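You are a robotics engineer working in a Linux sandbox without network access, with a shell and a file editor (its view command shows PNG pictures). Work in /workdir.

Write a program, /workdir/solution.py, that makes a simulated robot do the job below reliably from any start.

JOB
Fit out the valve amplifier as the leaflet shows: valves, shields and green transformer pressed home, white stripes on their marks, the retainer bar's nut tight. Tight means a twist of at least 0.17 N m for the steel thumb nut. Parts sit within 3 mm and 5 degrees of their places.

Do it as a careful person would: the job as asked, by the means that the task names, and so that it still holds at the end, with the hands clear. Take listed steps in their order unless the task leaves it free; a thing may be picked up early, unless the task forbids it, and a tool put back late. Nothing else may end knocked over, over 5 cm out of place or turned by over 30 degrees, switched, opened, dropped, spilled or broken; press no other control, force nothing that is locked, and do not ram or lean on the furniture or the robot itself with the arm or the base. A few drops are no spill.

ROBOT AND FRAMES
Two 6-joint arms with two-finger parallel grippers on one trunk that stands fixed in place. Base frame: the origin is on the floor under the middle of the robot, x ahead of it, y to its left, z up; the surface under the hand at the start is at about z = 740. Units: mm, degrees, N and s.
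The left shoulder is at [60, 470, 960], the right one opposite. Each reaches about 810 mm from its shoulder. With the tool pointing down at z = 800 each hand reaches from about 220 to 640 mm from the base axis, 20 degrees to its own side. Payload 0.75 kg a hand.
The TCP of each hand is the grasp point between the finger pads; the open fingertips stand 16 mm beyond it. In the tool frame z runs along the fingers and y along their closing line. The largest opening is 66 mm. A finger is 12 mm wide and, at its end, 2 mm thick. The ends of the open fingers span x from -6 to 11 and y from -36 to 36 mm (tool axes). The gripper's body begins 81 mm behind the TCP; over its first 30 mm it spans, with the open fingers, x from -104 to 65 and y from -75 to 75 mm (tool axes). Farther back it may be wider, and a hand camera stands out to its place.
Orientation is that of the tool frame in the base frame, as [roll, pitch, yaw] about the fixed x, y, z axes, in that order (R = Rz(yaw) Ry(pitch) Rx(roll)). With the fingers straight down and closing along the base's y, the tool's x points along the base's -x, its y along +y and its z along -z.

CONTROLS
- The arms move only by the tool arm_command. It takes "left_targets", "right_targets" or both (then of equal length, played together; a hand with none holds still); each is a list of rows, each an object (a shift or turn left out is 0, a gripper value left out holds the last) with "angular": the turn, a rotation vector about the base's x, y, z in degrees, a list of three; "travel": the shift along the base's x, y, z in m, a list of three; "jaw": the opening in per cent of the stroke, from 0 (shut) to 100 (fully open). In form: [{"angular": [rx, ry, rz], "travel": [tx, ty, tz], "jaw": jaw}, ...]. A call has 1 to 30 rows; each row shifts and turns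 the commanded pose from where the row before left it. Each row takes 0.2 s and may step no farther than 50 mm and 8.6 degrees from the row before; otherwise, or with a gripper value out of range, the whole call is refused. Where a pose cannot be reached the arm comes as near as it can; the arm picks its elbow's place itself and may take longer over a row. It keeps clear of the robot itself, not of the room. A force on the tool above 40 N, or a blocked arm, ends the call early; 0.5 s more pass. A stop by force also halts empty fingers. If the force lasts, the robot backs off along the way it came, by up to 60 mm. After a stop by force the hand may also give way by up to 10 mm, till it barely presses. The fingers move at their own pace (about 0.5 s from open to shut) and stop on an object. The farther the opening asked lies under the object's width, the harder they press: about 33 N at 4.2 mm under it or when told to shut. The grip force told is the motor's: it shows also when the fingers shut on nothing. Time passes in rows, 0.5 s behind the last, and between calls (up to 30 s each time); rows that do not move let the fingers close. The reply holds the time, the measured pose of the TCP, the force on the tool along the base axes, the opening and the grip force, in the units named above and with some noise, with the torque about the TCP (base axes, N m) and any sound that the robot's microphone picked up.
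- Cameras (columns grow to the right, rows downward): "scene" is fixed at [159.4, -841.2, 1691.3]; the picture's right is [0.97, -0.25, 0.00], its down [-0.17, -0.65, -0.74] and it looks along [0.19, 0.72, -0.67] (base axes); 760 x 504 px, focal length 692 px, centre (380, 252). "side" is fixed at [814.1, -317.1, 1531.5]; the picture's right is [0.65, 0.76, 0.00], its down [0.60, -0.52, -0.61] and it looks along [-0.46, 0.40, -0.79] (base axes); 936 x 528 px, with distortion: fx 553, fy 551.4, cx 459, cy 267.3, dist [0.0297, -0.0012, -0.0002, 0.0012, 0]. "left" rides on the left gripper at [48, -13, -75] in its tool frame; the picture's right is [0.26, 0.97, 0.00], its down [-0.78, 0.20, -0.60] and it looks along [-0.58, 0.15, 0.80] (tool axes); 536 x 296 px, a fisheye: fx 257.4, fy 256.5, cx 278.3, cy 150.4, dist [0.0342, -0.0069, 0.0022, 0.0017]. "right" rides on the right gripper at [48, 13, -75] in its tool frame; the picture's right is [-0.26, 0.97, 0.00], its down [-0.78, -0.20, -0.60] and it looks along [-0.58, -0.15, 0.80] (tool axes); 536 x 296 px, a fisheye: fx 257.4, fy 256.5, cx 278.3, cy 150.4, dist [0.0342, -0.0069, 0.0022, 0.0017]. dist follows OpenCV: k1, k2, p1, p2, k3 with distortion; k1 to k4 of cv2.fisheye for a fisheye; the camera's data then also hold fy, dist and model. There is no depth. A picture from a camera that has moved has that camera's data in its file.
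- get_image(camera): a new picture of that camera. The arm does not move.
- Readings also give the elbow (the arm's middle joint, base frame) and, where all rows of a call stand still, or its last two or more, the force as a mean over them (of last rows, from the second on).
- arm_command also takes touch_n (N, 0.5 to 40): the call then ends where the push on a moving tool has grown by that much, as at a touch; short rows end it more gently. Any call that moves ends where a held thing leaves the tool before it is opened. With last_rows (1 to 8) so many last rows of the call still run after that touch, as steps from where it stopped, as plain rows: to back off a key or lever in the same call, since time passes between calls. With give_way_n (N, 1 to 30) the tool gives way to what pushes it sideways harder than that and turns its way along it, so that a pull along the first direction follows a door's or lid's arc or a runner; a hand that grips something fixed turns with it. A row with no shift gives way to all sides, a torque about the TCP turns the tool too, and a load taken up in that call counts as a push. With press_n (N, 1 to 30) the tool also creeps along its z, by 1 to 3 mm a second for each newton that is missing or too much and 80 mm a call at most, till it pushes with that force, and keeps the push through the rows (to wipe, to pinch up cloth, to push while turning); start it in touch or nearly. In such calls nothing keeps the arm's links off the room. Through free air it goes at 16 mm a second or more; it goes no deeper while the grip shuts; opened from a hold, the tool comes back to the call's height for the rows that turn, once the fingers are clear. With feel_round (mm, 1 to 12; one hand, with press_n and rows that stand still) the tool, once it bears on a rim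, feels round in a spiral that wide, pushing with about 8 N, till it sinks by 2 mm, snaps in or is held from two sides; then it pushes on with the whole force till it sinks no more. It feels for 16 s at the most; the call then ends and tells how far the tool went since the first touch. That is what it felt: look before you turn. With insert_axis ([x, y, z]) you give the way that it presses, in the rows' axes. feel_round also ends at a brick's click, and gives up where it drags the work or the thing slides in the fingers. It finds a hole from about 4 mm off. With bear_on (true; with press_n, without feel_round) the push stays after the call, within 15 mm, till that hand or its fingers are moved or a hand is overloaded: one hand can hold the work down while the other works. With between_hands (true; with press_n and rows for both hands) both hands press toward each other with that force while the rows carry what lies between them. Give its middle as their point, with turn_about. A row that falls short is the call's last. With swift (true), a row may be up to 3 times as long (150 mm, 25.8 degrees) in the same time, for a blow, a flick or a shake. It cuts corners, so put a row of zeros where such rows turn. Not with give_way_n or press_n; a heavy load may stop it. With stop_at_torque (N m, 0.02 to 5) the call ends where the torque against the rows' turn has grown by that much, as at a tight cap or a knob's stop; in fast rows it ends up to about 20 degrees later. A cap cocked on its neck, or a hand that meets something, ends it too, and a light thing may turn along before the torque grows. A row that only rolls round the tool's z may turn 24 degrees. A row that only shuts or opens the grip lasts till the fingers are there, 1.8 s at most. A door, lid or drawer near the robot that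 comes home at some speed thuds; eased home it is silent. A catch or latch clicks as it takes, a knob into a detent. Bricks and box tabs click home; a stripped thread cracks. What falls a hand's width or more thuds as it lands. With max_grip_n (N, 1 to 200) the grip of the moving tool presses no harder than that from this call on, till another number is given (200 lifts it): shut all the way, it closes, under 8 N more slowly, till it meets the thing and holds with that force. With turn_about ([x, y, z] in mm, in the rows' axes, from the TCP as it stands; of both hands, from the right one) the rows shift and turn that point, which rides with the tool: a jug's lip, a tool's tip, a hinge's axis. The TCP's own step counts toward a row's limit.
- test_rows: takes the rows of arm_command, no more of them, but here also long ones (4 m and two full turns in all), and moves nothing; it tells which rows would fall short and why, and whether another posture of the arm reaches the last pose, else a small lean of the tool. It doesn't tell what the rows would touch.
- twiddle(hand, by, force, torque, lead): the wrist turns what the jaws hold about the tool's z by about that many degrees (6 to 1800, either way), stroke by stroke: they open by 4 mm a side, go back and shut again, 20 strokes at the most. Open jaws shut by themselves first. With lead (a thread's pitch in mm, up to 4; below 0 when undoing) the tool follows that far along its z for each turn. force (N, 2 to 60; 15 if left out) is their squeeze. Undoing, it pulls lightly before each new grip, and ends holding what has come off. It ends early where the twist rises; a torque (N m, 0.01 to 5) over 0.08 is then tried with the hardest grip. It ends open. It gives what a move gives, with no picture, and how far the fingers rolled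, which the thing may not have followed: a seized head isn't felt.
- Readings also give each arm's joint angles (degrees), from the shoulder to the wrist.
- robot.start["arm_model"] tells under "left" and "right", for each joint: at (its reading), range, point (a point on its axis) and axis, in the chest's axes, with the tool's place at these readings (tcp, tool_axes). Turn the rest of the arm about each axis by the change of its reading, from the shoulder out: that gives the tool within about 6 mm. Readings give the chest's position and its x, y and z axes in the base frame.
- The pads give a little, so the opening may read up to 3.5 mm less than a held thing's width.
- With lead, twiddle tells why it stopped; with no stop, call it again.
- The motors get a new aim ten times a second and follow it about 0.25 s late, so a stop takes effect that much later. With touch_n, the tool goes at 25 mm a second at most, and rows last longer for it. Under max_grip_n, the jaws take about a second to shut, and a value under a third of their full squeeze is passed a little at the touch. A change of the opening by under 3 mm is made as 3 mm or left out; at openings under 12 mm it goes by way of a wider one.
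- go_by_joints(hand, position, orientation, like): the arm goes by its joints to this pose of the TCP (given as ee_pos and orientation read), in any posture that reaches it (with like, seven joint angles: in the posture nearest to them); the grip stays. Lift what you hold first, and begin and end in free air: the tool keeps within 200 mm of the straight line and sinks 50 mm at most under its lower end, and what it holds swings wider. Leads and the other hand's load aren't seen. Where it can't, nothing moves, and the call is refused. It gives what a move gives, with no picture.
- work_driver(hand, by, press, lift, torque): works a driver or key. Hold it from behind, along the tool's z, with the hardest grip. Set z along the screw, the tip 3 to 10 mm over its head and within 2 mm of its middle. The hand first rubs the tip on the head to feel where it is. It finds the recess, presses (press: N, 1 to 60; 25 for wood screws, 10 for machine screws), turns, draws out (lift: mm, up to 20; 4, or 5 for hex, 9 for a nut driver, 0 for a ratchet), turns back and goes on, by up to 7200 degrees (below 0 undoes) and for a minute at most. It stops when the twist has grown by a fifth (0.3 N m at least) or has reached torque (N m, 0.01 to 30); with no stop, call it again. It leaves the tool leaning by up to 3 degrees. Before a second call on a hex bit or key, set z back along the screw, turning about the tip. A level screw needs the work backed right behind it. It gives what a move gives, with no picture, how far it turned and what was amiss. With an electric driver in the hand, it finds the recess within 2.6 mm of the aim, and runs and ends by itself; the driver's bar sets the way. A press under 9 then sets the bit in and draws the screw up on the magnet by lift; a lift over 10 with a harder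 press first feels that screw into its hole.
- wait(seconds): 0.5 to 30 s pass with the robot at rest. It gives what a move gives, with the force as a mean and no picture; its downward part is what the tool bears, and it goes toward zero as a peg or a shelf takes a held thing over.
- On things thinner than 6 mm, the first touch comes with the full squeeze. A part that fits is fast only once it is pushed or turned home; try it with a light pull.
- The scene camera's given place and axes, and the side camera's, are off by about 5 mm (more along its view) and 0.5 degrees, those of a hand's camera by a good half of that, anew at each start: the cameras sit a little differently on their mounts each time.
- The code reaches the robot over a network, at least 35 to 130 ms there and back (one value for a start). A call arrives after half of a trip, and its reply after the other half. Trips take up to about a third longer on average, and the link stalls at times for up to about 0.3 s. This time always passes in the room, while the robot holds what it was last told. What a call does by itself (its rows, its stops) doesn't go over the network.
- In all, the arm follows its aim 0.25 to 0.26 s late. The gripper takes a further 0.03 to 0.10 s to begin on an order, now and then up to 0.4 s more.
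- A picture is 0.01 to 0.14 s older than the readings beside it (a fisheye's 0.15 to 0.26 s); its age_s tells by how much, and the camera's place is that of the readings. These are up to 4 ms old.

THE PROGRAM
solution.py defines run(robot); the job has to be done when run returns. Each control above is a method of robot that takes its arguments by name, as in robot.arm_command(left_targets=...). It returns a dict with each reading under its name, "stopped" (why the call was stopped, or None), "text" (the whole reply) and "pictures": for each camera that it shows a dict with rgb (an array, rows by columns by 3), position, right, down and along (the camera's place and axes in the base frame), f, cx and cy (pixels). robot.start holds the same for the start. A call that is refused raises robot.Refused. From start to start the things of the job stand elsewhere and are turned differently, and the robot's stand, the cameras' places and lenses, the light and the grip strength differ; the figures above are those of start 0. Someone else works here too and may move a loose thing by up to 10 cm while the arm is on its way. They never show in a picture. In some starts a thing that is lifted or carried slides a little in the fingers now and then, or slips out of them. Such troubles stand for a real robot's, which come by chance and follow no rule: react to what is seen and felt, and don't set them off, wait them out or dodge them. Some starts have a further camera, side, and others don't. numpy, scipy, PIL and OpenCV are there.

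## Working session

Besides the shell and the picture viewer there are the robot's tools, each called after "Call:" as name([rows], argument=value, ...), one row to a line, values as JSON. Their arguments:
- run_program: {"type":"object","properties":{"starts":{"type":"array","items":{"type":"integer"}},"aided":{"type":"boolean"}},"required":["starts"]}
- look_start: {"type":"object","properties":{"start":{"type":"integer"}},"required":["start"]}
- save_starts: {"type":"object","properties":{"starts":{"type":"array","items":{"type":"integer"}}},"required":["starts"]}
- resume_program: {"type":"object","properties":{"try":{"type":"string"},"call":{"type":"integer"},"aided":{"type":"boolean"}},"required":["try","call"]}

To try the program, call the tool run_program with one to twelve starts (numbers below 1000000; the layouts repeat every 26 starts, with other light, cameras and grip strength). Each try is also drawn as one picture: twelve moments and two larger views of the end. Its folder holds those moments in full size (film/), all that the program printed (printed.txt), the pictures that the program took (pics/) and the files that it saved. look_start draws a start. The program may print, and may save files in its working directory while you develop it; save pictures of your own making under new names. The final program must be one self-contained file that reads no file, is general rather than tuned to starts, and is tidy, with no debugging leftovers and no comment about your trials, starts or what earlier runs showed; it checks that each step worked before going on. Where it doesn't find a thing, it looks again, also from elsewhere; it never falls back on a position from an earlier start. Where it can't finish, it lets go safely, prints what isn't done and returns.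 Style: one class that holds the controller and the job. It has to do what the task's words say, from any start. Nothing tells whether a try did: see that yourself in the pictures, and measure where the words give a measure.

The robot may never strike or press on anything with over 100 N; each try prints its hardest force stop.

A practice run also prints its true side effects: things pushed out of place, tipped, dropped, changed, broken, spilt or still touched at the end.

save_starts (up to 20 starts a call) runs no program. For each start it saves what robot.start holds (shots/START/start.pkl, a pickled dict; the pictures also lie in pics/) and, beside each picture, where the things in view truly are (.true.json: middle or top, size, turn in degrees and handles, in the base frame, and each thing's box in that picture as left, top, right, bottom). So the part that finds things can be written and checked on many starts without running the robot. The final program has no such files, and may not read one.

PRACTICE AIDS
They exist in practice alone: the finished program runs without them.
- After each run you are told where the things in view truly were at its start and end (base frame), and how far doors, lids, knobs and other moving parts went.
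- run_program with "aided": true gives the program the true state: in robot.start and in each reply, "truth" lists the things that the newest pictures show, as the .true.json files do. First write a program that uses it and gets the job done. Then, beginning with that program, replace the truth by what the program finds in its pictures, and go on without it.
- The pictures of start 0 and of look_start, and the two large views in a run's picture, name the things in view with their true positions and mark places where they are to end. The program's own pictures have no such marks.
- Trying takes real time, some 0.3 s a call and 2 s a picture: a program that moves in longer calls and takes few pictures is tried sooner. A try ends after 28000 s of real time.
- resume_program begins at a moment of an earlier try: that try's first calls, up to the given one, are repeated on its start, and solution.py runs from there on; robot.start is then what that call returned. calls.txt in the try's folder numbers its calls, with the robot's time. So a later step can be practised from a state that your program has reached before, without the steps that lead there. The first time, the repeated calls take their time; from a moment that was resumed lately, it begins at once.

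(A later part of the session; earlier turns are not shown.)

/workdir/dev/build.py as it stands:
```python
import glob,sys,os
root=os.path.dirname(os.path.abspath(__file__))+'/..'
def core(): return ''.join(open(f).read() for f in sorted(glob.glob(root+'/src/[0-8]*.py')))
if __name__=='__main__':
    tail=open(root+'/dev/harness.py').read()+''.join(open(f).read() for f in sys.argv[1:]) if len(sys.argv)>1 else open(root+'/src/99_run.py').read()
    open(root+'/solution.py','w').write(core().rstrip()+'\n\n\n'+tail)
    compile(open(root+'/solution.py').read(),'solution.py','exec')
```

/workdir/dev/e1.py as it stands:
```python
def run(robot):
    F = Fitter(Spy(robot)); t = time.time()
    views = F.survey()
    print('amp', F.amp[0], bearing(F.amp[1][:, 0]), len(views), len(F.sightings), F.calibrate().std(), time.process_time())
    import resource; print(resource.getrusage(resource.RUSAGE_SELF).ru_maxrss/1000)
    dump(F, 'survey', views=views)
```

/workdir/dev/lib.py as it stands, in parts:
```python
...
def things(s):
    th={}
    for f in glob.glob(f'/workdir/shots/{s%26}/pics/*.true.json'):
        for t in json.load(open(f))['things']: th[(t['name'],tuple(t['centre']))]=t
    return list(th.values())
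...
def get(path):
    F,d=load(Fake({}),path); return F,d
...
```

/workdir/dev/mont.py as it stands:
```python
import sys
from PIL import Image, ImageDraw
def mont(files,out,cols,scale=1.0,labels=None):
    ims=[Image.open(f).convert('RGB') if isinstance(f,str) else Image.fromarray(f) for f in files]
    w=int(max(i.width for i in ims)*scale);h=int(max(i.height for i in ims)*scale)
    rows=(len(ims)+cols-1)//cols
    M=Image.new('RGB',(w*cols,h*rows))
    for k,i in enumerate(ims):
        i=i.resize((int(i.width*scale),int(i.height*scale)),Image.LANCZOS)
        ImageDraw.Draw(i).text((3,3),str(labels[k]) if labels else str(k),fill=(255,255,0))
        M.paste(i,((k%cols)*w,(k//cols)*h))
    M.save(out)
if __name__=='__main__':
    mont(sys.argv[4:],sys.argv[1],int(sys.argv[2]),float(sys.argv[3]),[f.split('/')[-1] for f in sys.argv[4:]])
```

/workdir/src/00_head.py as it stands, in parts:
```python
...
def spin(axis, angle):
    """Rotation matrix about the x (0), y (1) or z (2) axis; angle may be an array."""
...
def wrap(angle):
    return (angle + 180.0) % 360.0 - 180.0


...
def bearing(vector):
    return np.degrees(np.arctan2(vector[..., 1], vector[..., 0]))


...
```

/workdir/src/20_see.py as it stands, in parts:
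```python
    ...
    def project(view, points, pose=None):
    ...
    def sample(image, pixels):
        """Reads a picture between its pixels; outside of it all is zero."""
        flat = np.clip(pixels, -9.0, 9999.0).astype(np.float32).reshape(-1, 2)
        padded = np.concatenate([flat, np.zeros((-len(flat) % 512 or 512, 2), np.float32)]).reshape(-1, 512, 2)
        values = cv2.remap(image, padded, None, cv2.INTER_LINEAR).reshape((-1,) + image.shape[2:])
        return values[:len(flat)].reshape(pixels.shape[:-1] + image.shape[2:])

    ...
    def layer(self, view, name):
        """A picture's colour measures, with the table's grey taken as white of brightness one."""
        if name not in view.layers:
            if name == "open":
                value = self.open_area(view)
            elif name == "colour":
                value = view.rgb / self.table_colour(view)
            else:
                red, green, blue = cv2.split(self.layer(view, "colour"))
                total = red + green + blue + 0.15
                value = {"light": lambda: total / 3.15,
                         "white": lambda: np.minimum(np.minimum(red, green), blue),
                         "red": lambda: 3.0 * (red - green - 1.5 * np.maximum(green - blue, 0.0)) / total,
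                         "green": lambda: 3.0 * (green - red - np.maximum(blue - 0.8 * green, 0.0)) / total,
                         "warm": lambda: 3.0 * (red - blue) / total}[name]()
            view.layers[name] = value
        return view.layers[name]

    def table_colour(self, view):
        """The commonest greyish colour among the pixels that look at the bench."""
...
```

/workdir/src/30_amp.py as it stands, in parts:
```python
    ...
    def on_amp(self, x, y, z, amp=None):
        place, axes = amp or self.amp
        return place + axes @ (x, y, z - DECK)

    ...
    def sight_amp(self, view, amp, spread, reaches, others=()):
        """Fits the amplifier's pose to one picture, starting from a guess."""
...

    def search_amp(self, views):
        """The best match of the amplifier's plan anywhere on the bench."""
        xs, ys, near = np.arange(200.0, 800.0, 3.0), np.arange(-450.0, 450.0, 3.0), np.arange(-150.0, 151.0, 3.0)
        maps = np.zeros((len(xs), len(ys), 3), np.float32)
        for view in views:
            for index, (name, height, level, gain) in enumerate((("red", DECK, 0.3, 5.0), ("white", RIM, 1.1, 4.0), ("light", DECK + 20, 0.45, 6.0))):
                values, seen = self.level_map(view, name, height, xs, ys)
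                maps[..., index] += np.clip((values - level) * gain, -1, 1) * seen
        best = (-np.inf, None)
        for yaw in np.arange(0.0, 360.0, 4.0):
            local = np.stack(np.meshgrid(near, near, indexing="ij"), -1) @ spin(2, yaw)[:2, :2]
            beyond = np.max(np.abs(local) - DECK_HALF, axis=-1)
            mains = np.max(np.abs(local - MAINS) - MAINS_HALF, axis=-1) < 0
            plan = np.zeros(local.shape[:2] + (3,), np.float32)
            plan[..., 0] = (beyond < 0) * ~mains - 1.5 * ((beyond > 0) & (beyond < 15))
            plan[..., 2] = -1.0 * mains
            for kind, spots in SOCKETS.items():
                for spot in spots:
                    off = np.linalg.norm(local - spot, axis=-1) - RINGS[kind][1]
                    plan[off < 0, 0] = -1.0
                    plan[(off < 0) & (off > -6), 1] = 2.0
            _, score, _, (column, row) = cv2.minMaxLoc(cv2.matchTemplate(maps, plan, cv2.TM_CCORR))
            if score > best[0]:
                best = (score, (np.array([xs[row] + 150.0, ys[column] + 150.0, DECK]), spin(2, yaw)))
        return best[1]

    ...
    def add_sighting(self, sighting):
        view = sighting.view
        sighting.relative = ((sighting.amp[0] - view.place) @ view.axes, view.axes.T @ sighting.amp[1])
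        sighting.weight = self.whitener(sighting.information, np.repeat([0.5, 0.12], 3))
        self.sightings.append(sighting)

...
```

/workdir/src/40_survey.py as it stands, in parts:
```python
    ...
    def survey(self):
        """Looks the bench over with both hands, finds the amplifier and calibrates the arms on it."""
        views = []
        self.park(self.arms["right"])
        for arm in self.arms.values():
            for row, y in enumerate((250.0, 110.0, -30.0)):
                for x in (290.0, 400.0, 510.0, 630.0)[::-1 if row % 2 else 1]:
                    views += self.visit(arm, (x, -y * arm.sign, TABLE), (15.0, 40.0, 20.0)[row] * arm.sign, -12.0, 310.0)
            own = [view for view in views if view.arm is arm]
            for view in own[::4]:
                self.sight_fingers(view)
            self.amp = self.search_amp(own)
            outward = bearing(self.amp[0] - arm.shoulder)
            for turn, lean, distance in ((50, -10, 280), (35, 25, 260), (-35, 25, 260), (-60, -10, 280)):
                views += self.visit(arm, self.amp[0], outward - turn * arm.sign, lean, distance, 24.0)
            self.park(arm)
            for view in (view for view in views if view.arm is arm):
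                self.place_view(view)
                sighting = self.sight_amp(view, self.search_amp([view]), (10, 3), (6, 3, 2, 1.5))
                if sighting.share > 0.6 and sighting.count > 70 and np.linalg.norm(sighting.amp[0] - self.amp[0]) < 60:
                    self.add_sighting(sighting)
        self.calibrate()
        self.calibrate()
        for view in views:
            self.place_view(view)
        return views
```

View /tmp/m.png

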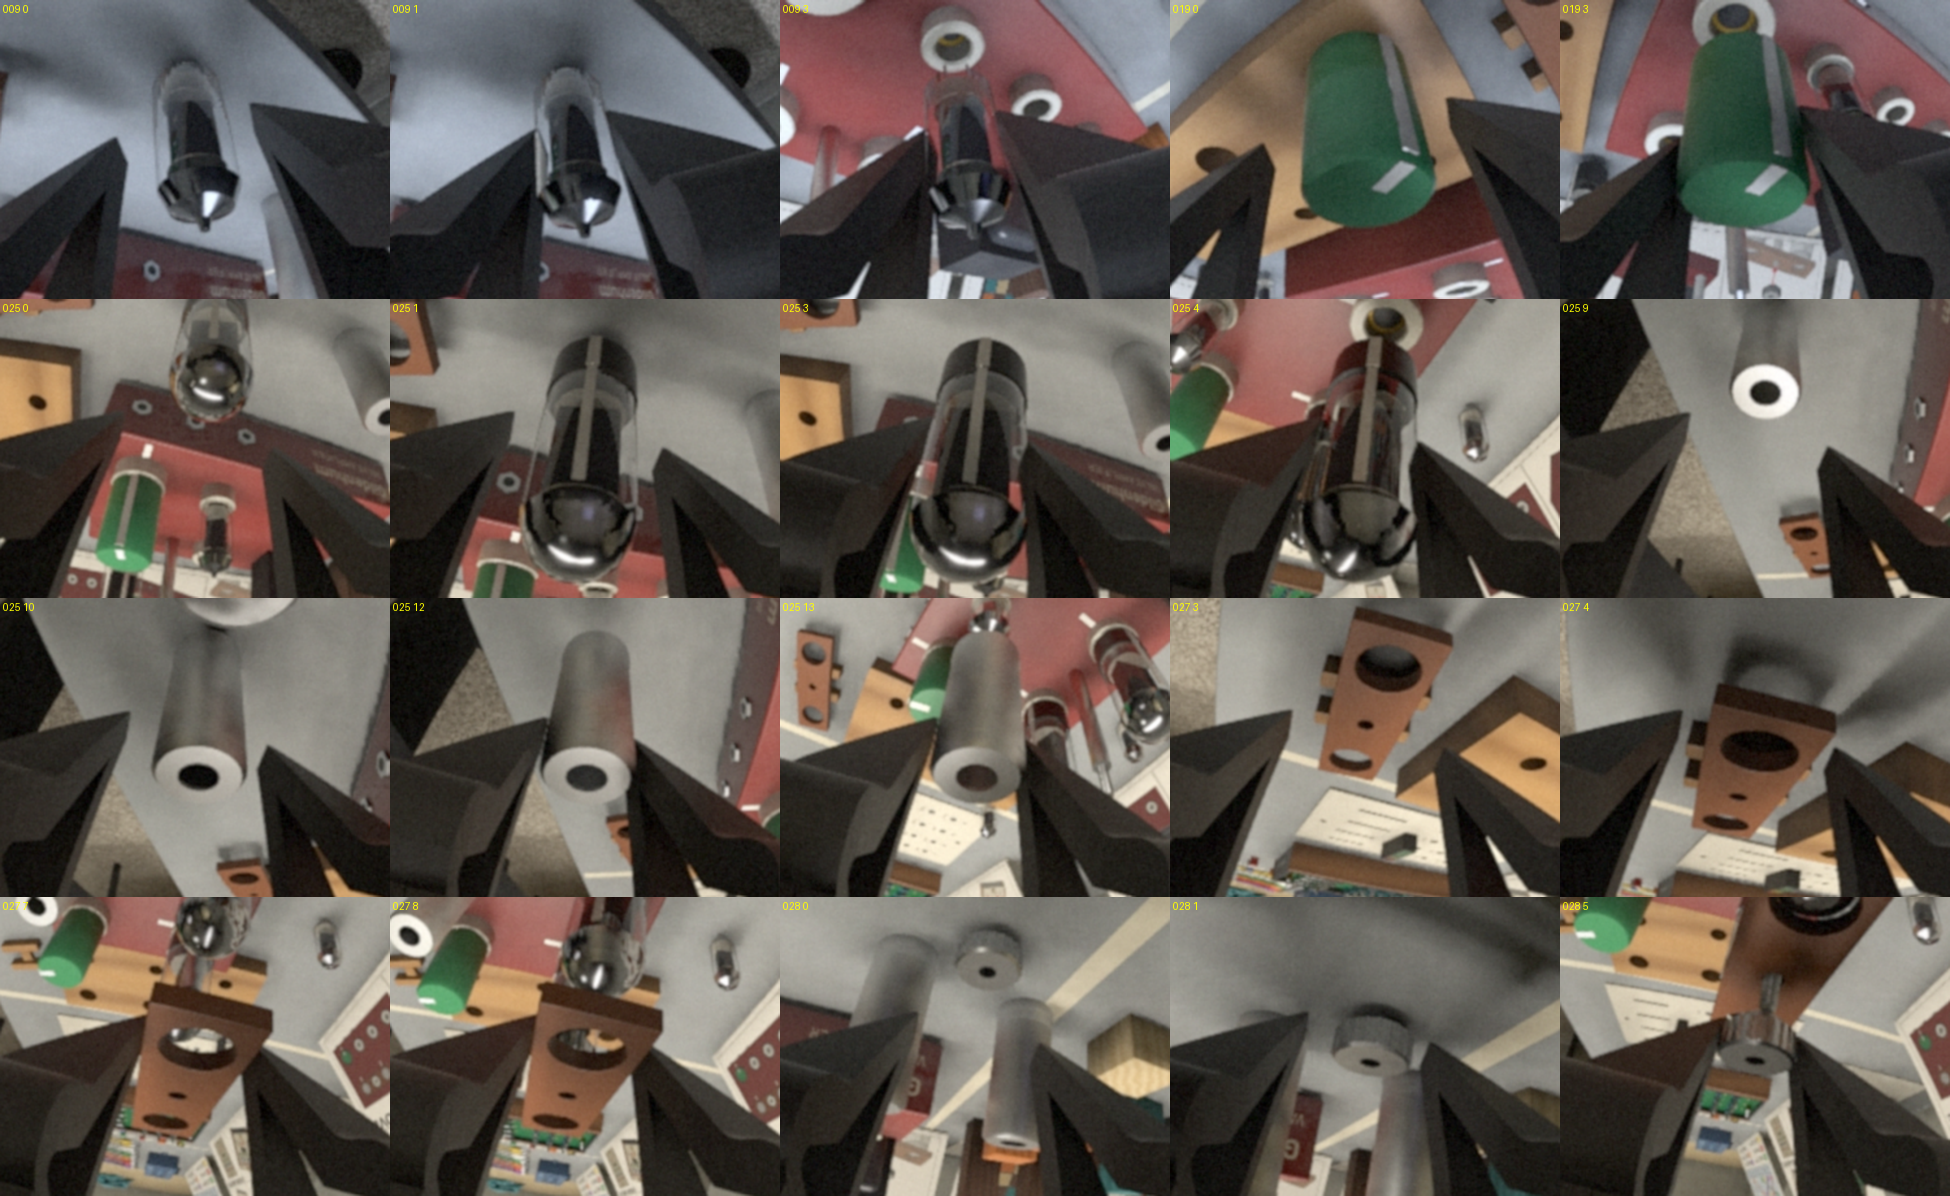

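```bash
cd /workdir; python3 - <<'E'
s=open('src/30_amp.py').read()
s=s.replace('''    def search_amp(self, views):
        """The best match of the amplifier's plan anywhere on the bench."""''','''    def search_amp(self, views, yaws=range(0, 360, 4)):
        """The best match of the amplifier's plan anywhere on the bench."""''')
s=s.replace("for yaw in np.arange(0.0, 360.0, 4.0):\n            local","for yaw in yaws:\n            local")
open('src/30_amp.py','w').write(s)
s=open('src/40_survey.py').read()
s=s.replace('''                sighting = self.sight_amp(view, self.search_amp([view]), (10, 3), (6, 3, 2, 1.5))
                if sighting.share > 0.6 and sighting.count > 70 and np.linalg.norm(sighting.amp[0] - self.amp[0]) < 60:
                    self.add_sighting(sighting)
''','''                guess = self.search_amp([view], bearing(self.amp[1][:, 0]) + np.arange(-8.0, 9.0, 4.0))
                sighting = self.sight_amp(view, guess, (10, 3), (6, 3, 2, 1.5))
                if sighting.share > 0.75 and sighting.count > 100 and np.linalg.norm(sighting.amp[0] - self.amp[0]) < 45:
                    self.add_sighting(sighting)
                view.layers.clear()
''')
s=s.replace('''((50, -10, 280), (35, 25, 260), (-35, 25, 260), (-60, -10, 280))''','''((55, -10, 270), (15, 35, 240), (-35, 25, 250), (-60, -10, 270))''')
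s=s.replace("enumerate((250.0, 110.0, -30.0))","enumerate((215.0, 90.0, -35.0))")
open('src/40_survey.py','w').write(s)
s=open('src/20_see.py').read()
s=s.replace('''            elif name == "colour":
                value = view.rgb / self.table_colour(view)
            else:
                red, green, blue = cv2.split(self.layer(view, "colour"))
''','''            elif name == "grey":
                value = self.table_colour(view)
            else:
                red, green, blue = cv2.split(view.rgb / self.layer(view, "grey"))
''')
open('src/20_see.py','w').write(s)
E
python3 dev/build.py dev/e1.py
```

```text
(no output)
```

Call:
run_program(starts=[6,7,10,14,15,16,17,18])

```text
start 6: the program ran to its end; ended at 80 s after 67 calls; force stops 0; side effects: none; picture: runs/032_start6/film.png
truly, at the start (base frame, mm): valve amplifier middle [526.0, 155.0, 822.0], turned -85.0 degrees; retainer bar middle [341.0, -123.0, 756.0], turned -88.0 degrees; large valve middle [647.0, 65.0, 787.0], turned 175.0 degrees; large valve middle [313.0, 41.0, 787.0], turned -3.0 degrees; small valve middle [611.0, -5.0, 750.0], turned 80.0 degrees; small valve middle [406.0, -135.0, 750.0], turned 92.0 degrees; small valve middle [394.0, -23.0, 751.0], turned 39.0 degrees; green transformer middle [449.0, -80.0, 781.0], turned -73.0 degrees; valve shield middle [368.0, 260.0, 773.0], turned 15.0 degrees; valve shield middle [349.0, 184.0, 773.0], turned 149.0 degrees; valve shield middle [403.0, 75.0, 773.0], turned 41.0 degrees; steel thumb nut middle [362.0, 26.0, 747.0], turned 74.0 degrees; wooden rest middle [341.0, -123.0, 746.0], turned 2.0 degrees; valve rack middle [528.0, -61.0, 751.0], turned -98.0 degrees; short cream block middle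 [380.0, 313.0, 752.0], turned -90.0 degrees; orange block middle [460.0, 313.0, 765.0], turned -94.0 degrees
truly, at the end (base frame, mm): valve amplifier middle [526.0, 155.0, 822.0], turned -85.0 degrees; retainer bar middle [341.0, -123.0, 756.0], turned -88.0 degrees; large valve middle [647.0, 65.0, 787.0], turned 175.0 degrees; large valve middle [313.0, 41.0, 787.0], turned -3.0 degrees; small valve middle [611.0, -5.0, 750.0], turned 80.0 degrees; small valve middle [406.0, -135.0, 750.0], turned 92.0 degrees; small valve middle [394.0, -23.0, 751.0], turned 39.0 degrees; green transformer middle [449.0, -80.0, 781.0], turned -73.0 degrees; valve shield middle [368.0, 260.0, 773.0], turned 15.0 degrees; valve shield middle [349.0, 184.0, 773.0], turned 149.0 degrees; valve shield middle [403.0, 75.0, 773.0], turned 41.0 degrees; steel thumb nut middle [362.0, 26.0, 747.0], turned 74.0 degrees; teal block middle [460.0, 387.0, 777.0], turned -98.0 degrees; short cream block middle [380.0, 387.0, 752.0], turned -97.0 degrees; tall brown block middle [540.0, 387.0, 790.0], turned -97.0 degrees; orange block middle [460.0, 313.0, 765.0], turned -94.0 degrees
amp [526.47 150.07 790.  ] -85.4080230435548 32 24 0.9927277159606025 5.549540098
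197.064
dump survey call 67 t 79.9

start 7: the program ran to its end; ended at 80 s after 67 calls; force stops 0; side effects: none; picture: runs/032_start7/film.png
truly, at the start (base frame, mm): valve amplifier middle [483.0, 169.0, 822.0], turned 170.0 degrees; retainer bar middle [290.0, -72.0, 756.0], turned -93.0 degrees; large valve middle [333.0, 33.0, 787.0], turned 1.0 degrees; large valve middle [611.0, -95.0, 787.0], turned 159.0 degrees; small valve middle [299.0, -174.0, 768.0], turned -128.0 degrees; small valve middle [286.0, 40.0, 768.0], turned 45.0 degrees; small valve middle [321.0, 139.0, 768.0], turned 172.0 degrees; green transformer middle [383.0, -124.0, 781.0], turned -63.0 degrees; valve shield middle [312.0, 264.0, 773.0], turned 1.0 degrees; valve shield middle [581.0, 10.0, 773.0], turned -50.0 degrees; valve shield middle [418.0, 15.0, 773.0], turned 97.0 degrees; steel thumb nut middle [282.0, 16.0, 747.0], turned 136.0 degrees; wooden rest middle [290.0, -72.0, 746.0], turned -3.0 degrees; valve rack middle [456.0, -91.0, 751.0], turned -88.0 degrees; mixer faceplate middle [465.0, -275.0, 751.0], turned -88.0 degrees; short cream block middle [330.0, 313.0, 752.0], turned -90.0 degrees
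truly, at the end (base frame, mm): valve amplifier middle [483.0, 169.0, 822.0], turned 170.0 degrees; retainer bar middle [290.0, -72.0, 756.0], turned -93.0 degrees; large valve middle [333.0, 33.0, 787.0], turned 1.0 degrees; large valve middle [611.0, -95.0, 787.0], turned 159.0 degrees; small valve middle [299.0, -174.0, 768.0], turned -128.0 degrees; small valve middle [286.0, 40.0, 768.0], turned 45.0 degrees; small valve middle [321.0, 139.0, 768.0], turned 172.0 degrees; green transformer middle [383.0, -124.0, 781.0], turned -63.0 degrees; valve shield middle [312.0, 264.0, 773.0], turned 1.0 degrees; valve shield middle [581.0, 10.0, 773.0], turned -50.0 degrees; valve shield middle [418.0, 15.0, 773.0], turned 97.0 degrees; steel thumb nut middle [282.0, 16.0, 747.0], turned 136.0 degrees; teal block middle [410.0, 387.0, 777.0], turned -98.0 degrees; tall brown block middle [490.0, 387.0, 790.0], turned -97.0 degrees; short cream block middle [330.0, 387.0, 752.0], turned -97.0 degrees; orange block middle [410.0, 313.0, 765.0], turned -94.0 degrees
amp [483.21 173.39 790.  ] 170.8839795539294 32 21 1.0803303855308135 5.193459969
195.48
dump survey call 67 t 79.5

start 10: the program ran to its end; ended at 75 s after 67 calls; force stops 0; side effects: none; picture: runs/032_start10/film.png
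truly, at the start (base frame, mm): valve amplifier middle [549.0, -38.0, 822.0], turned -13.0 degrees; retainer bar middle [338.0, -291.0, 756.0], turned -81.0 degrees; large valve middle [631.0, -175.0, 787.0], turned 78.0 degrees; large valve middle [676.0, -246.0, 787.0], turned -70.0 degrees; small valve middle [371.0, -89.0, 768.0], turned 80.0 degrees; small valve middle [395.0, -356.0, 768.0], turned 85.0 degrees; small valve middle [373.0, -201.0, 768.0], turned -169.0 degrees; green transformer middle [458.0, -338.0, 781.0], turned -62.0 degrees; valve shield middle [368.0, 19.0, 773.0], turned 147.0 degrees; valve shield middle [369.0, -39.0, 773.0], turned -131.0 degrees; valve shield middle [310.0, -26.0, 773.0], turned 146.0 degrees; steel thumb nut middle [476.0, -170.0, 747.0], turned -20.0 degrees; short cream block middle [380.0, 113.0, 752.0], turned -90.0 degrees; orange block middle [460.0, 113.0, 765.0], turned -94.0 degrees; teal block middle [460.0, 187.0, 777.0], turned -98.0 degrees; short cream block middle [380.0, 187.0, 752.0], turned -97.0 degrees
truly, at the end (base frame, mm): valve amplifier middle [549.0, -38.0, 822.0], turned -13.0 degrees; retainer bar middle [338.0, -291.0, 756.0], turned -81.0 degrees; large valve middle [631.0, -175.0, 787.0], turned 78.0 degrees; large valve middle [676.0, -246.0, 787.0], turned -70.0 degrees; small valve middle [371.0, -89.0, 768.0], turned 80.0 degrees; small valve middle [395.0, -356.0, 768.0], turned 85.0 degrees; small valve middle [373.0, -201.0, 768.0], turned -169.0 degrees; green transformer middle [458.0, -338.0, 781.0], turned -62.0 degrees; valve shield middle [368.0, 19.0, 773.0], turned 147.0 degrees; valve shield middle [369.0, -39.0, 773.0], turned -131.0 degrees; valve shield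 middle [310.0, -26.0, 773.0], turned 146.0 degrees; steel thumb nut middle [476.0, -170.0, 747.0], turned -20.0 degrees; teal block middle [460.0, 473.0, 777.0], turned -89.0 degrees; short cream block middle [380.0, 473.0, 752.0], turned -93.0 degrees; wooden rest middle [338.0, -291.0, 746.0], turned 9.0 degrees; mixer faceplate middle [515.0, -475.0, 751.0], turned -88.0 degrees
amp [545.48 -44.23 790.  ] -13.555871145337607 32 24 0.7584490511838156 5.505408787
196.776
dump survey call 67 t 75.4

start 14: the program ran to its end; ended at 76 s after 67 calls; force stops 0; side effects: none; picture: runs/032_start14/film.png
truly, at the start (base frame, mm): valve amplifier middle [511.0, 34.0, 822.0], turned -82.0 degrees; retainer bar middle [354.0, -114.0, 756.0], turned -109.0 degrees; large valve middle [632.0, -48.0, 787.0], turned 1.0 degrees; large valve middle [679.0, -233.0, 787.0], turned -167.0 degrees; small valve middle [389.0, -169.0, 750.0], turned -113.0 degrees; small valve middle [357.0, -44.0, 768.0], turned 24.0 degrees; small valve middle [527.0, -255.0, 768.0], turned 62.0 degrees; green transformer middle [452.0, -203.0, 781.0], turned -65.0 degrees; valve shield middle [363.0, 81.0, 773.0], turned 48.0 degrees; valve shield middle [342.0, 152.0, 773.0], turned -151.0 degrees; valve shield middle [344.0, 10.0, 773.0], turned -109.0 degrees; steel thumb nut middle [319.0, -305.0, 747.0], turned 27.0 degrees; short cream block middle [380.0, 213.0, 752.0], turned -90.0 degrees; orange block middle [460.0, 213.0, 765.0], turned -94.0 degrees; wooden rest middle [354.0, -114.0, 746.0], turned -19.0 degrees; short cream block middle [380.0, 287.0, 752.0], turned -97.0 degrees
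truly, at the end (base frame, mm): valve amplifier middle [511.0, 34.0, 822.0], turned -82.0 degrees; retainer bar middle [354.0, -114.0, 756.0], turned -109.0 degrees; large valve middle [632.0, -48.0, 787.0], turned 1.0 degrees; large valve middle [679.0, -233.0, 787.0], turned -167.0 degrees; small valve middle [389.0, -169.0, 750.0], turned -113.0 degrees; small valve middle [357.0, -44.0, 768.0], turned 24.0 degrees; small valve middle [527.0, -255.0, 768.0], turned 62.0 degrees; green transformer middle [452.0, -203.0, 781.0], turned -65.0 degrees; valve shield middle [363.0, 81.0, 773.0], turned 48.0 degrees; valve shield middle [342.0, 152.0, 773.0], turned -151.0 degrees; valve shield middle [344.0, 10.0, 773.0], turned -109.0 degrees; steel thumb nut middle [319.0, -305.0, 747.0], turned 27.0 degrees; teal block middle [460.0, 573.0, 777.0], turned -89.0 degrees; teal block middle [460.0, 287.0, 777.0], turned -98.0 degrees; short cream block middle [380.0, 287.0, 752.0], turned -97.0 degrees; tall brown block middle [540.0, 287.0, 790.0], turned -97.0 degrees
amp [508.14  33.02 790.  ] -82.63866050019276 32 25 0.6243966184236771 5.430516597
196.512
dump survey call 67 t 76.5

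start 15: the program ran to its end; ended at 76 s after 67 calls; force stops 0; side effects: none; picture: runs/032_start15/film.png
truly, at the start (base frame, mm): valve amplifier middle [571.0, -12.0, 822.0], turned -174.0 degrees; retainer bar middle [341.0, -229.0, 756.0], turned -97.0 degrees; large valve middle [661.0, -315.0, 787.0], turned -13.0 degrees; large valve middle [530.0, -165.0, 787.0], turned 105.0 degrees; small valve middle [382.0, -224.0, 750.0], turned 128.0 degrees; small valve middle [596.0, -355.0, 768.0], turned 103.0 degrees; small valve middle [311.0, -224.0, 768.0], turned -75.0 degrees; green transformer middle [427.0, -178.0, 770.0], turned 164.0 degrees; valve shield middle [625.0, -143.0, 773.0], turned -33.0 degrees; valve shield middle [350.0, 32.0, 773.0], turned -131.0 degrees; valve shield middle [404.0, -89.0, 773.0], turned -117.0 degrees; steel thumb nut middle [350.0, -102.0, 747.0], turned -91.0 degrees; short cream block middle [380.0, 113.0, 752.0], turned -90.0 degrees; orange block middle [460.0, 113.0, 765.0], turned -94.0 degrees; short cream block middle [380.0, 187.0, 752.0], turned -97.0 degrees; teal block middle [460.0, 187.0, 777.0], turned -98.0 degrees
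truly, at the end (base frame, mm): valve amplifier middle [571.0, -12.0, 822.0], turned -174.0 degrees; retainer bar middle [341.0, -229.0, 756.0], turned -97.0 degrees; large valve middle [661.0, -315.0, 787.0], turned -13.0 degrees; large valve middle [530.0, -165.0, 787.0], turned 105.0 degrees; small valve middle [382.0, -224.0, 750.0], turned 128.0 degrees; small valve middle [596.0, -355.0, 768.0], turned 103.0 degrees; small valve middle [311.0, -224.0, 768.0], turned -75.0 degrees; green transformer middle [427.0, -178.0, 770.0], turned 164.0 degrees; valve shield middle [625.0, -143.0, 773.0], turned -33.0 degrees; valve shield middle [350.0, 32.0, 773.0], turned -131.0 degrees; valve shield middle [404.0, -89.0, 773.0], turned -117.0 degrees; steel thumb nut middle [350.0, -102.0, 747.0], turned -91.0 degrees; mixer faceplate middle [515.0, -475.0, 751.0], turned -88.0 degrees; dowelled board middle [530.0, 330.0, 755.0], turned -90.0 degrees; valve rack middle [518.0, -281.0, 751.0], turned -90.0 degrees; wooden rest middle [340.0, -230.0, 746.0], turned -10.0 degrees
amp [567.18 -10.07 790.  ] -173.77498145556115 32 25 0.6428366246609597 5.475702079
196.976
dump survey call 67 t 76.4

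start 16: the program ran to its end; ended at 76 s after 67 calls; force stops 0; side effects: none; picture: runs/032_start16/film.png
truly, at the start (base frame, mm): valve amplifier middle [558.0, 61.0, 822.0], turned -176.0 degrees; retainer bar middle [335.0, -151.0, 756.0], turned -91.0 degrees; large valve middle [679.0, -112.0, 787.0], turned -72.0 degrees; large valve middle [585.0, -235.0, 798.0], turned -39.0 degrees; small valve middle [382.0, -96.0, 768.0], turned -56.0 degrees; small valve middle [304.0, -79.0, 768.0], turned -124.0 degrees; small valve middle [682.0, -213.0, 768.0], turned 58.0 degrees; green transformer middle [321.0, 102.0, 770.0], turned 35.0 degrees; valve shield middle [400.0, 147.0, 773.0], turned -53.0 degrees; valve shield middle [324.0, 27.0, 773.0], turned -68.0 degrees; valve shield middle [318.0, 216.0, 773.0], turned -62.0 degrees; steel thumb nut middle [375.0, 28.0, 747.0], turned 131.0 degrees; wooden rest middle [335.0, -151.0, 746.0], turned -1.0 degrees; short cream block middle [380.0, 213.0, 752.0], turned -90.0 degrees; valve rack middle [509.0, -206.0, 751.0], turned -89.0 degrees; orange block middle [460.0, 213.0, 765.0], turned -94.0 degrees
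truly, at the end (base frame, mm): valve amplifier middle [558.0, 61.0, 822.0], turned -176.0 degrees; retainer bar middle [335.0, -151.0, 756.0], turned -91.0 degrees; large valve middle [679.0, -112.0, 787.0], turned -72.0 degrees; large valve middle [585.0, -235.0, 798.0], turned -39.0 degrees; small valve middle [382.0, -96.0, 768.0], turned -56.0 degrees; small valve middle [304.0, -79.0, 768.0], turned -124.0 degrees; small valve middle [682.0, -213.0, 768.0], turned 58.0 degrees; green transformer middle [321.0, 102.0, 770.0], turned 35.0 degrees; valve shield middle [400.0, 147.0, 773.0], turned -53.0 degrees; valve shield middle [324.0, 27.0, 773.0], turned -68.0 degrees; valve shield middle [318.0, 216.0, 773.0], turned -62.0 degrees; steel thumb nut middle [375.0, 28.0, 747.0], turned 131.0 degrees; teal block middle [460.0, 573.0, 777.0], turned -89.0 degrees; teal block middle [460.0, 287.0, 777.0], turned -98.0 degrees; short cream block middle [380.0, 573.0, 752.0], turned -93.0 degrees; short cream block middle [380.0, 287.0, 752.0], turned -97.0 degrees
amp [554.22  63.93 790.  ] -175.54132789341418 32 27 1.9888280693923943 5.64973591
197.5
dump survey call 67 t 76.1

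start 17: the program ran to its end; ended at 86 s after 67 calls; force stops 0; side effects: none; picture: runs/032_start17/film.png
truly, at the start (base frame, mm): valve amplifier middle [473.0, 109.0, 822.0], turned -174.0 degrees; retainer bar middle [307.0, -128.0, 756.0], turned -90.0 degrees; large valve middle [458.0, -164.0, 798.0], turned -121.0 degrees; large valve middle [441.0, -33.0, 787.0], turned 54.0 degrees; small valve middle [582.0, -27.0, 768.0], turned 15.0 degrees; small valve middle [530.0, -227.0, 752.0], turned 7.0 degrees; small valve middle [276.0, -202.0, 768.0], turned 148.0 degrees; green transformer middle [257.0, -64.0, 770.0], turned -90.0 degrees; valve shield middle [298.0, 24.0, 773.0], turned 148.0 degrees; valve shield middle [287.0, 90.0, 773.0], turned 113.0 degrees; valve shield middle [314.0, 158.0, 773.0], turned 152.0 degrees; steel thumb nut middle [305.0, -35.0, 747.0], turned -117.0 degrees; short cream block middle [330.0, 263.0, 752.0], turned -90.0 degrees; orange block middle [410.0, 263.0, 765.0], turned -94.0 degrees; teal block middle [410.0, 337.0, 777.0], turned -98.0 degrees; orange block middle [490.0, 263.0, 765.0], turned -88.0 degrees
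truly, at the end (base frame, mm): valve amplifier middle [473.0, 109.0, 822.0], turned -174.0 degrees; retainer bar middle [307.0, -128.0, 756.0], turned -90.0 degrees; large valve middle [458.0, -164.0, 798.0], turned -121.0 degrees; large valve middle [441.0, -33.0, 787.0], turned 54.0 degrees; small valve middle [582.0, -27.0, 768.0], turned 15.0 degrees; small valve middle [530.0, -227.0, 752.0], turned 7.0 degrees; small valve middle [276.0, -202.0, 768.0], turned 148.0 degrees; green transformer middle [257.0, -64.0, 770.0], turned -90.0 degrees; valve shield middle [298.0, 24.0, 773.0], turned 148.0 degrees; valve shield middle [287.0, 90.0, 773.0], turned 113.0 degrees; valve shield middle [314.0, 158.0, 773.0], turned 152.0 degrees; steel thumb nut middle [305.0, -35.0, 747.0], turned -117.0 degrees; teal block middle [410.0, 337.0, 777.0], turned -98.0 degrees; tall brown block middle [490.0, 337.0, 790.0], turned -97.0 degrees; short cream block middle [330.0, 337.0, 752.0], turned -97.0 degrees; dowelled board middle [480.0, 480.0, 755.0], turned -90.0 degrees
amp [473.   110.21 790.  ] -173.54104674807917 32 21 0.8821103372791217 5.544496829
196.58
dump survey call 67 t 86.0

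start 18: the program ran to its end; ended at 81 s after 67 calls; force stops 0; side effects: none; picture: runs/032_start18/film.png
truly, at the start (base frame, mm): valve amplifier middle [436.0, 163.0, 822.0], turned -88.0 degrees; retainer bar middle [307.0, -29.0, 756.0], turned -83.0 degrees; large valve middle [622.0, 44.0, 787.0], turned -12.0 degrees; large valve middle [543.0, -61.0, 798.0], turned -40.0 degrees; small valve middle [300.0, 294.0, 768.0], turned -100.0 degrees; small valve middle [338.0, 37.0, 750.0], turned 60.0 degrees; small valve middle [608.0, -51.0, 768.0], turned 104.0 degrees; green transformer middle [257.0, 25.0, 770.0], turned 86.0 degrees; valve shield middle [559.0, 58.0, 773.0], turned 106.0 degrees; valve shield middle [562.0, 206.0, 773.0], turned 44.0 degrees; valve shield middle [472.0, 313.0, 773.0], turned -85.0 degrees; steel thumb nut middle [289.0, 153.0, 747.0], turned 11.0 degrees; orange block middle [410.0, 363.0, 765.0], turned -94.0 degrees; orange block middle [490.0, 363.0, 765.0], turned -88.0 degrees; short cream block middle [330.0, 363.0, 752.0], turned -90.0 degrees; teal block middle [410.0, 437.0, 777.0], turned -98.0 degrees
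truly, at the end (base frame, mm): valve amplifier middle [436.0, 163.0, 822.0], turned -88.0 degrees; retainer bar middle [307.0, -29.0, 756.0], turned -83.0 degrees; large valve middle [622.0, 44.0, 787.0], turned -12.0 degrees; large valve middle [543.0, -61.0, 798.0], turned -40.0 degrees; small valve middle [300.0, 294.0, 768.0], turned -100.0 degrees; small valve middle [338.0, 37.0, 750.0], turned 60.0 degrees; small valve middle [608.0, -51.0, 768.0], turned 104.0 degrees; green transformer middle [257.0, 25.0, 770.0], turned 86.0 degrees; valve shield middle [559.0, 58.0, 773.0], turned 106.0 degrees; valve shield middle [562.0, 206.0, 773.0], turned 44.0 degrees; valve shield middle [472.0, 313.0, 773.0], turned -85.0 degrees; steel thumb nut middle [289.0, 153.0, 747.0], turned 11.0 degrees; teal block middle [410.0, 437.0, 777.0], turned -98.0 degrees; tall brown block middle [490.0, 437.0, 790.0], turned -97.0 degrees; orange block middle [410.0, 363.0, 765.0], turned -94.0 degrees; short cream block middle [330.0, 437.0, 752.0], turned -97.0 degrees
amp [432.47 161.51 790.  ] -88.32134695723215 32 19 0.8335806308131988 5.363880269
196.368
dump survey call 67 t 80.9
```

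```bash
cd /workdir/dev; cat >> lib.py <<'E'

KIND={'large valve': 'large', 'small valve': 'small', 'green transformer': 'green', 'valve shield': 'shield', 'steel thumb nut': 'nut', 'retainer bar': 'bar', 'valve rack':'rack','wooden rest':'rest'}
SURV=sorted(glob.glob('/workdir/runs/03[12]_start*/survey.pkl'),key=lambda p:int(p.split('start')[1].split('/')[0]))
def sno(p): return int(p.split('start')[1].split('/')[0])
def truth_in(F,s):
    th=things(s); a=[t for t in th if t['name']=='valve amplifier'][0]; dy=wrap(bearing(F.amp[1][:,0])-a['yaw']); R=spin(2,dy*.5); out=[]
    for t in th:
        if t['name'] in KIND:
            c=F.on_amp(0,1,0)*(1,1,0)+R@(np.array(t['centre'],float)-[*a['centre'][:2],0]); out.append(Record(kind=KIND[t['name']],c=c,t=t))
    return out
E
cat > t3.py <<'E'
from lib import *
ims=[]
for p in [q for q in SURV if sno(q) in (6,15)]:
    F,d=get(p); V=d['views']
    xs,ys=np.arange(230,730,1.5),np.arange(F.amp[0][1]-400,F.amp[0][1]+260,1.5)
    for z in (740,752,775,806):
        P=np.stack([*np.meshgrid(xs,ys,indexing='ij'),np.full((len(xs),len(ys)),z*1.)],-1); C=[];
        for v in V:
            uv=F.project(v,P); c=F.sample(v.rgb/F.layer(v,'grey'),uv); ok=(F.sample(F.layer(v,'open'),uv)>.99)&(np.linalg.norm(P-v.place,axis=2)<480)
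            c[~ok]=np.nan; C.append(c)
        C=np.array(C); ims.append((np.clip(np.nan_to_num(np.nanmedian(C,0))*150,0,255)).astype(np.uint8)[::-1,::-1])
mont(ims,'/tmp/m.png',4,1.12)
E
python3 t3.py 2>/dev/null
```

```text
(no output)
```

View /tmp/m.png

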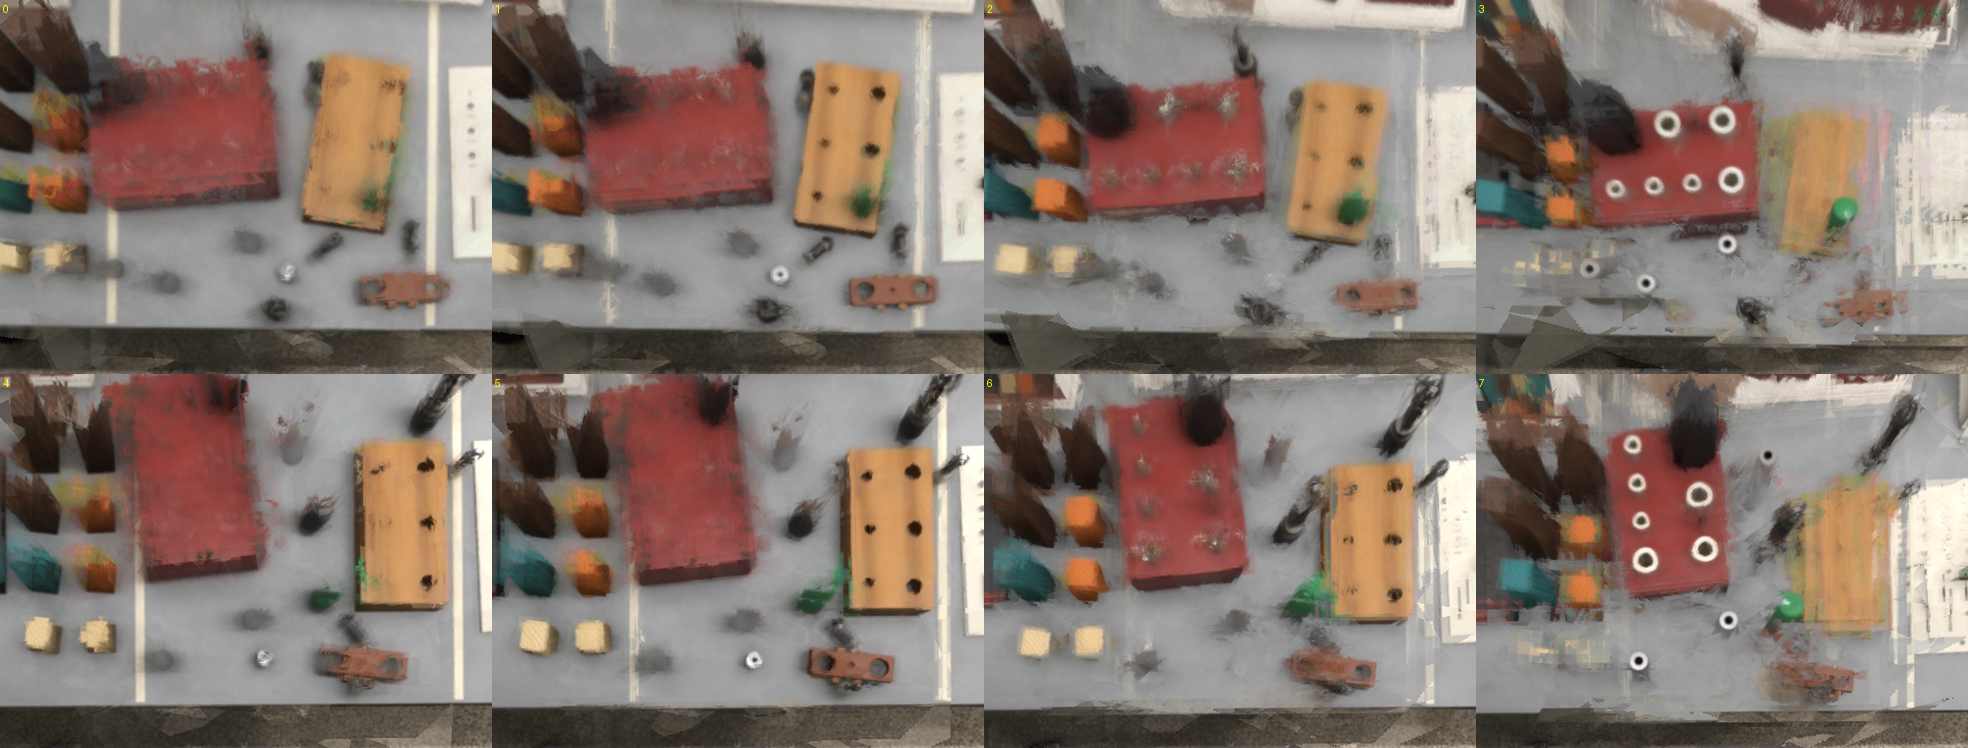

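```bash
cd /workdir/dev; cat > t2.py <<'E'
from lib import *
ims=[];lab=[]
for p,idx,box in (('009_start0/near',(0,3),(30,195,230,340)),('025_start0/done',(1,4),(15,235,225,345))):
    F,d=get(f'../runs/{p}.pkl')
    for i in idx: ims.append(cv2.resize((255*np.clip(d['views'][i].rgb/200,0,1)**.6).astype(np.uint8)[box[0]:box[1],box[2]:box[3]],None,fx=4,fy=4,interpolation=cv2.INTER_CUBIC)); lab.append(p[:3]+' %d'%i)
mont(ims,'/tmp/m.png',4,1,lab)
E
python3 t2.py
```

```text
(no output)
```

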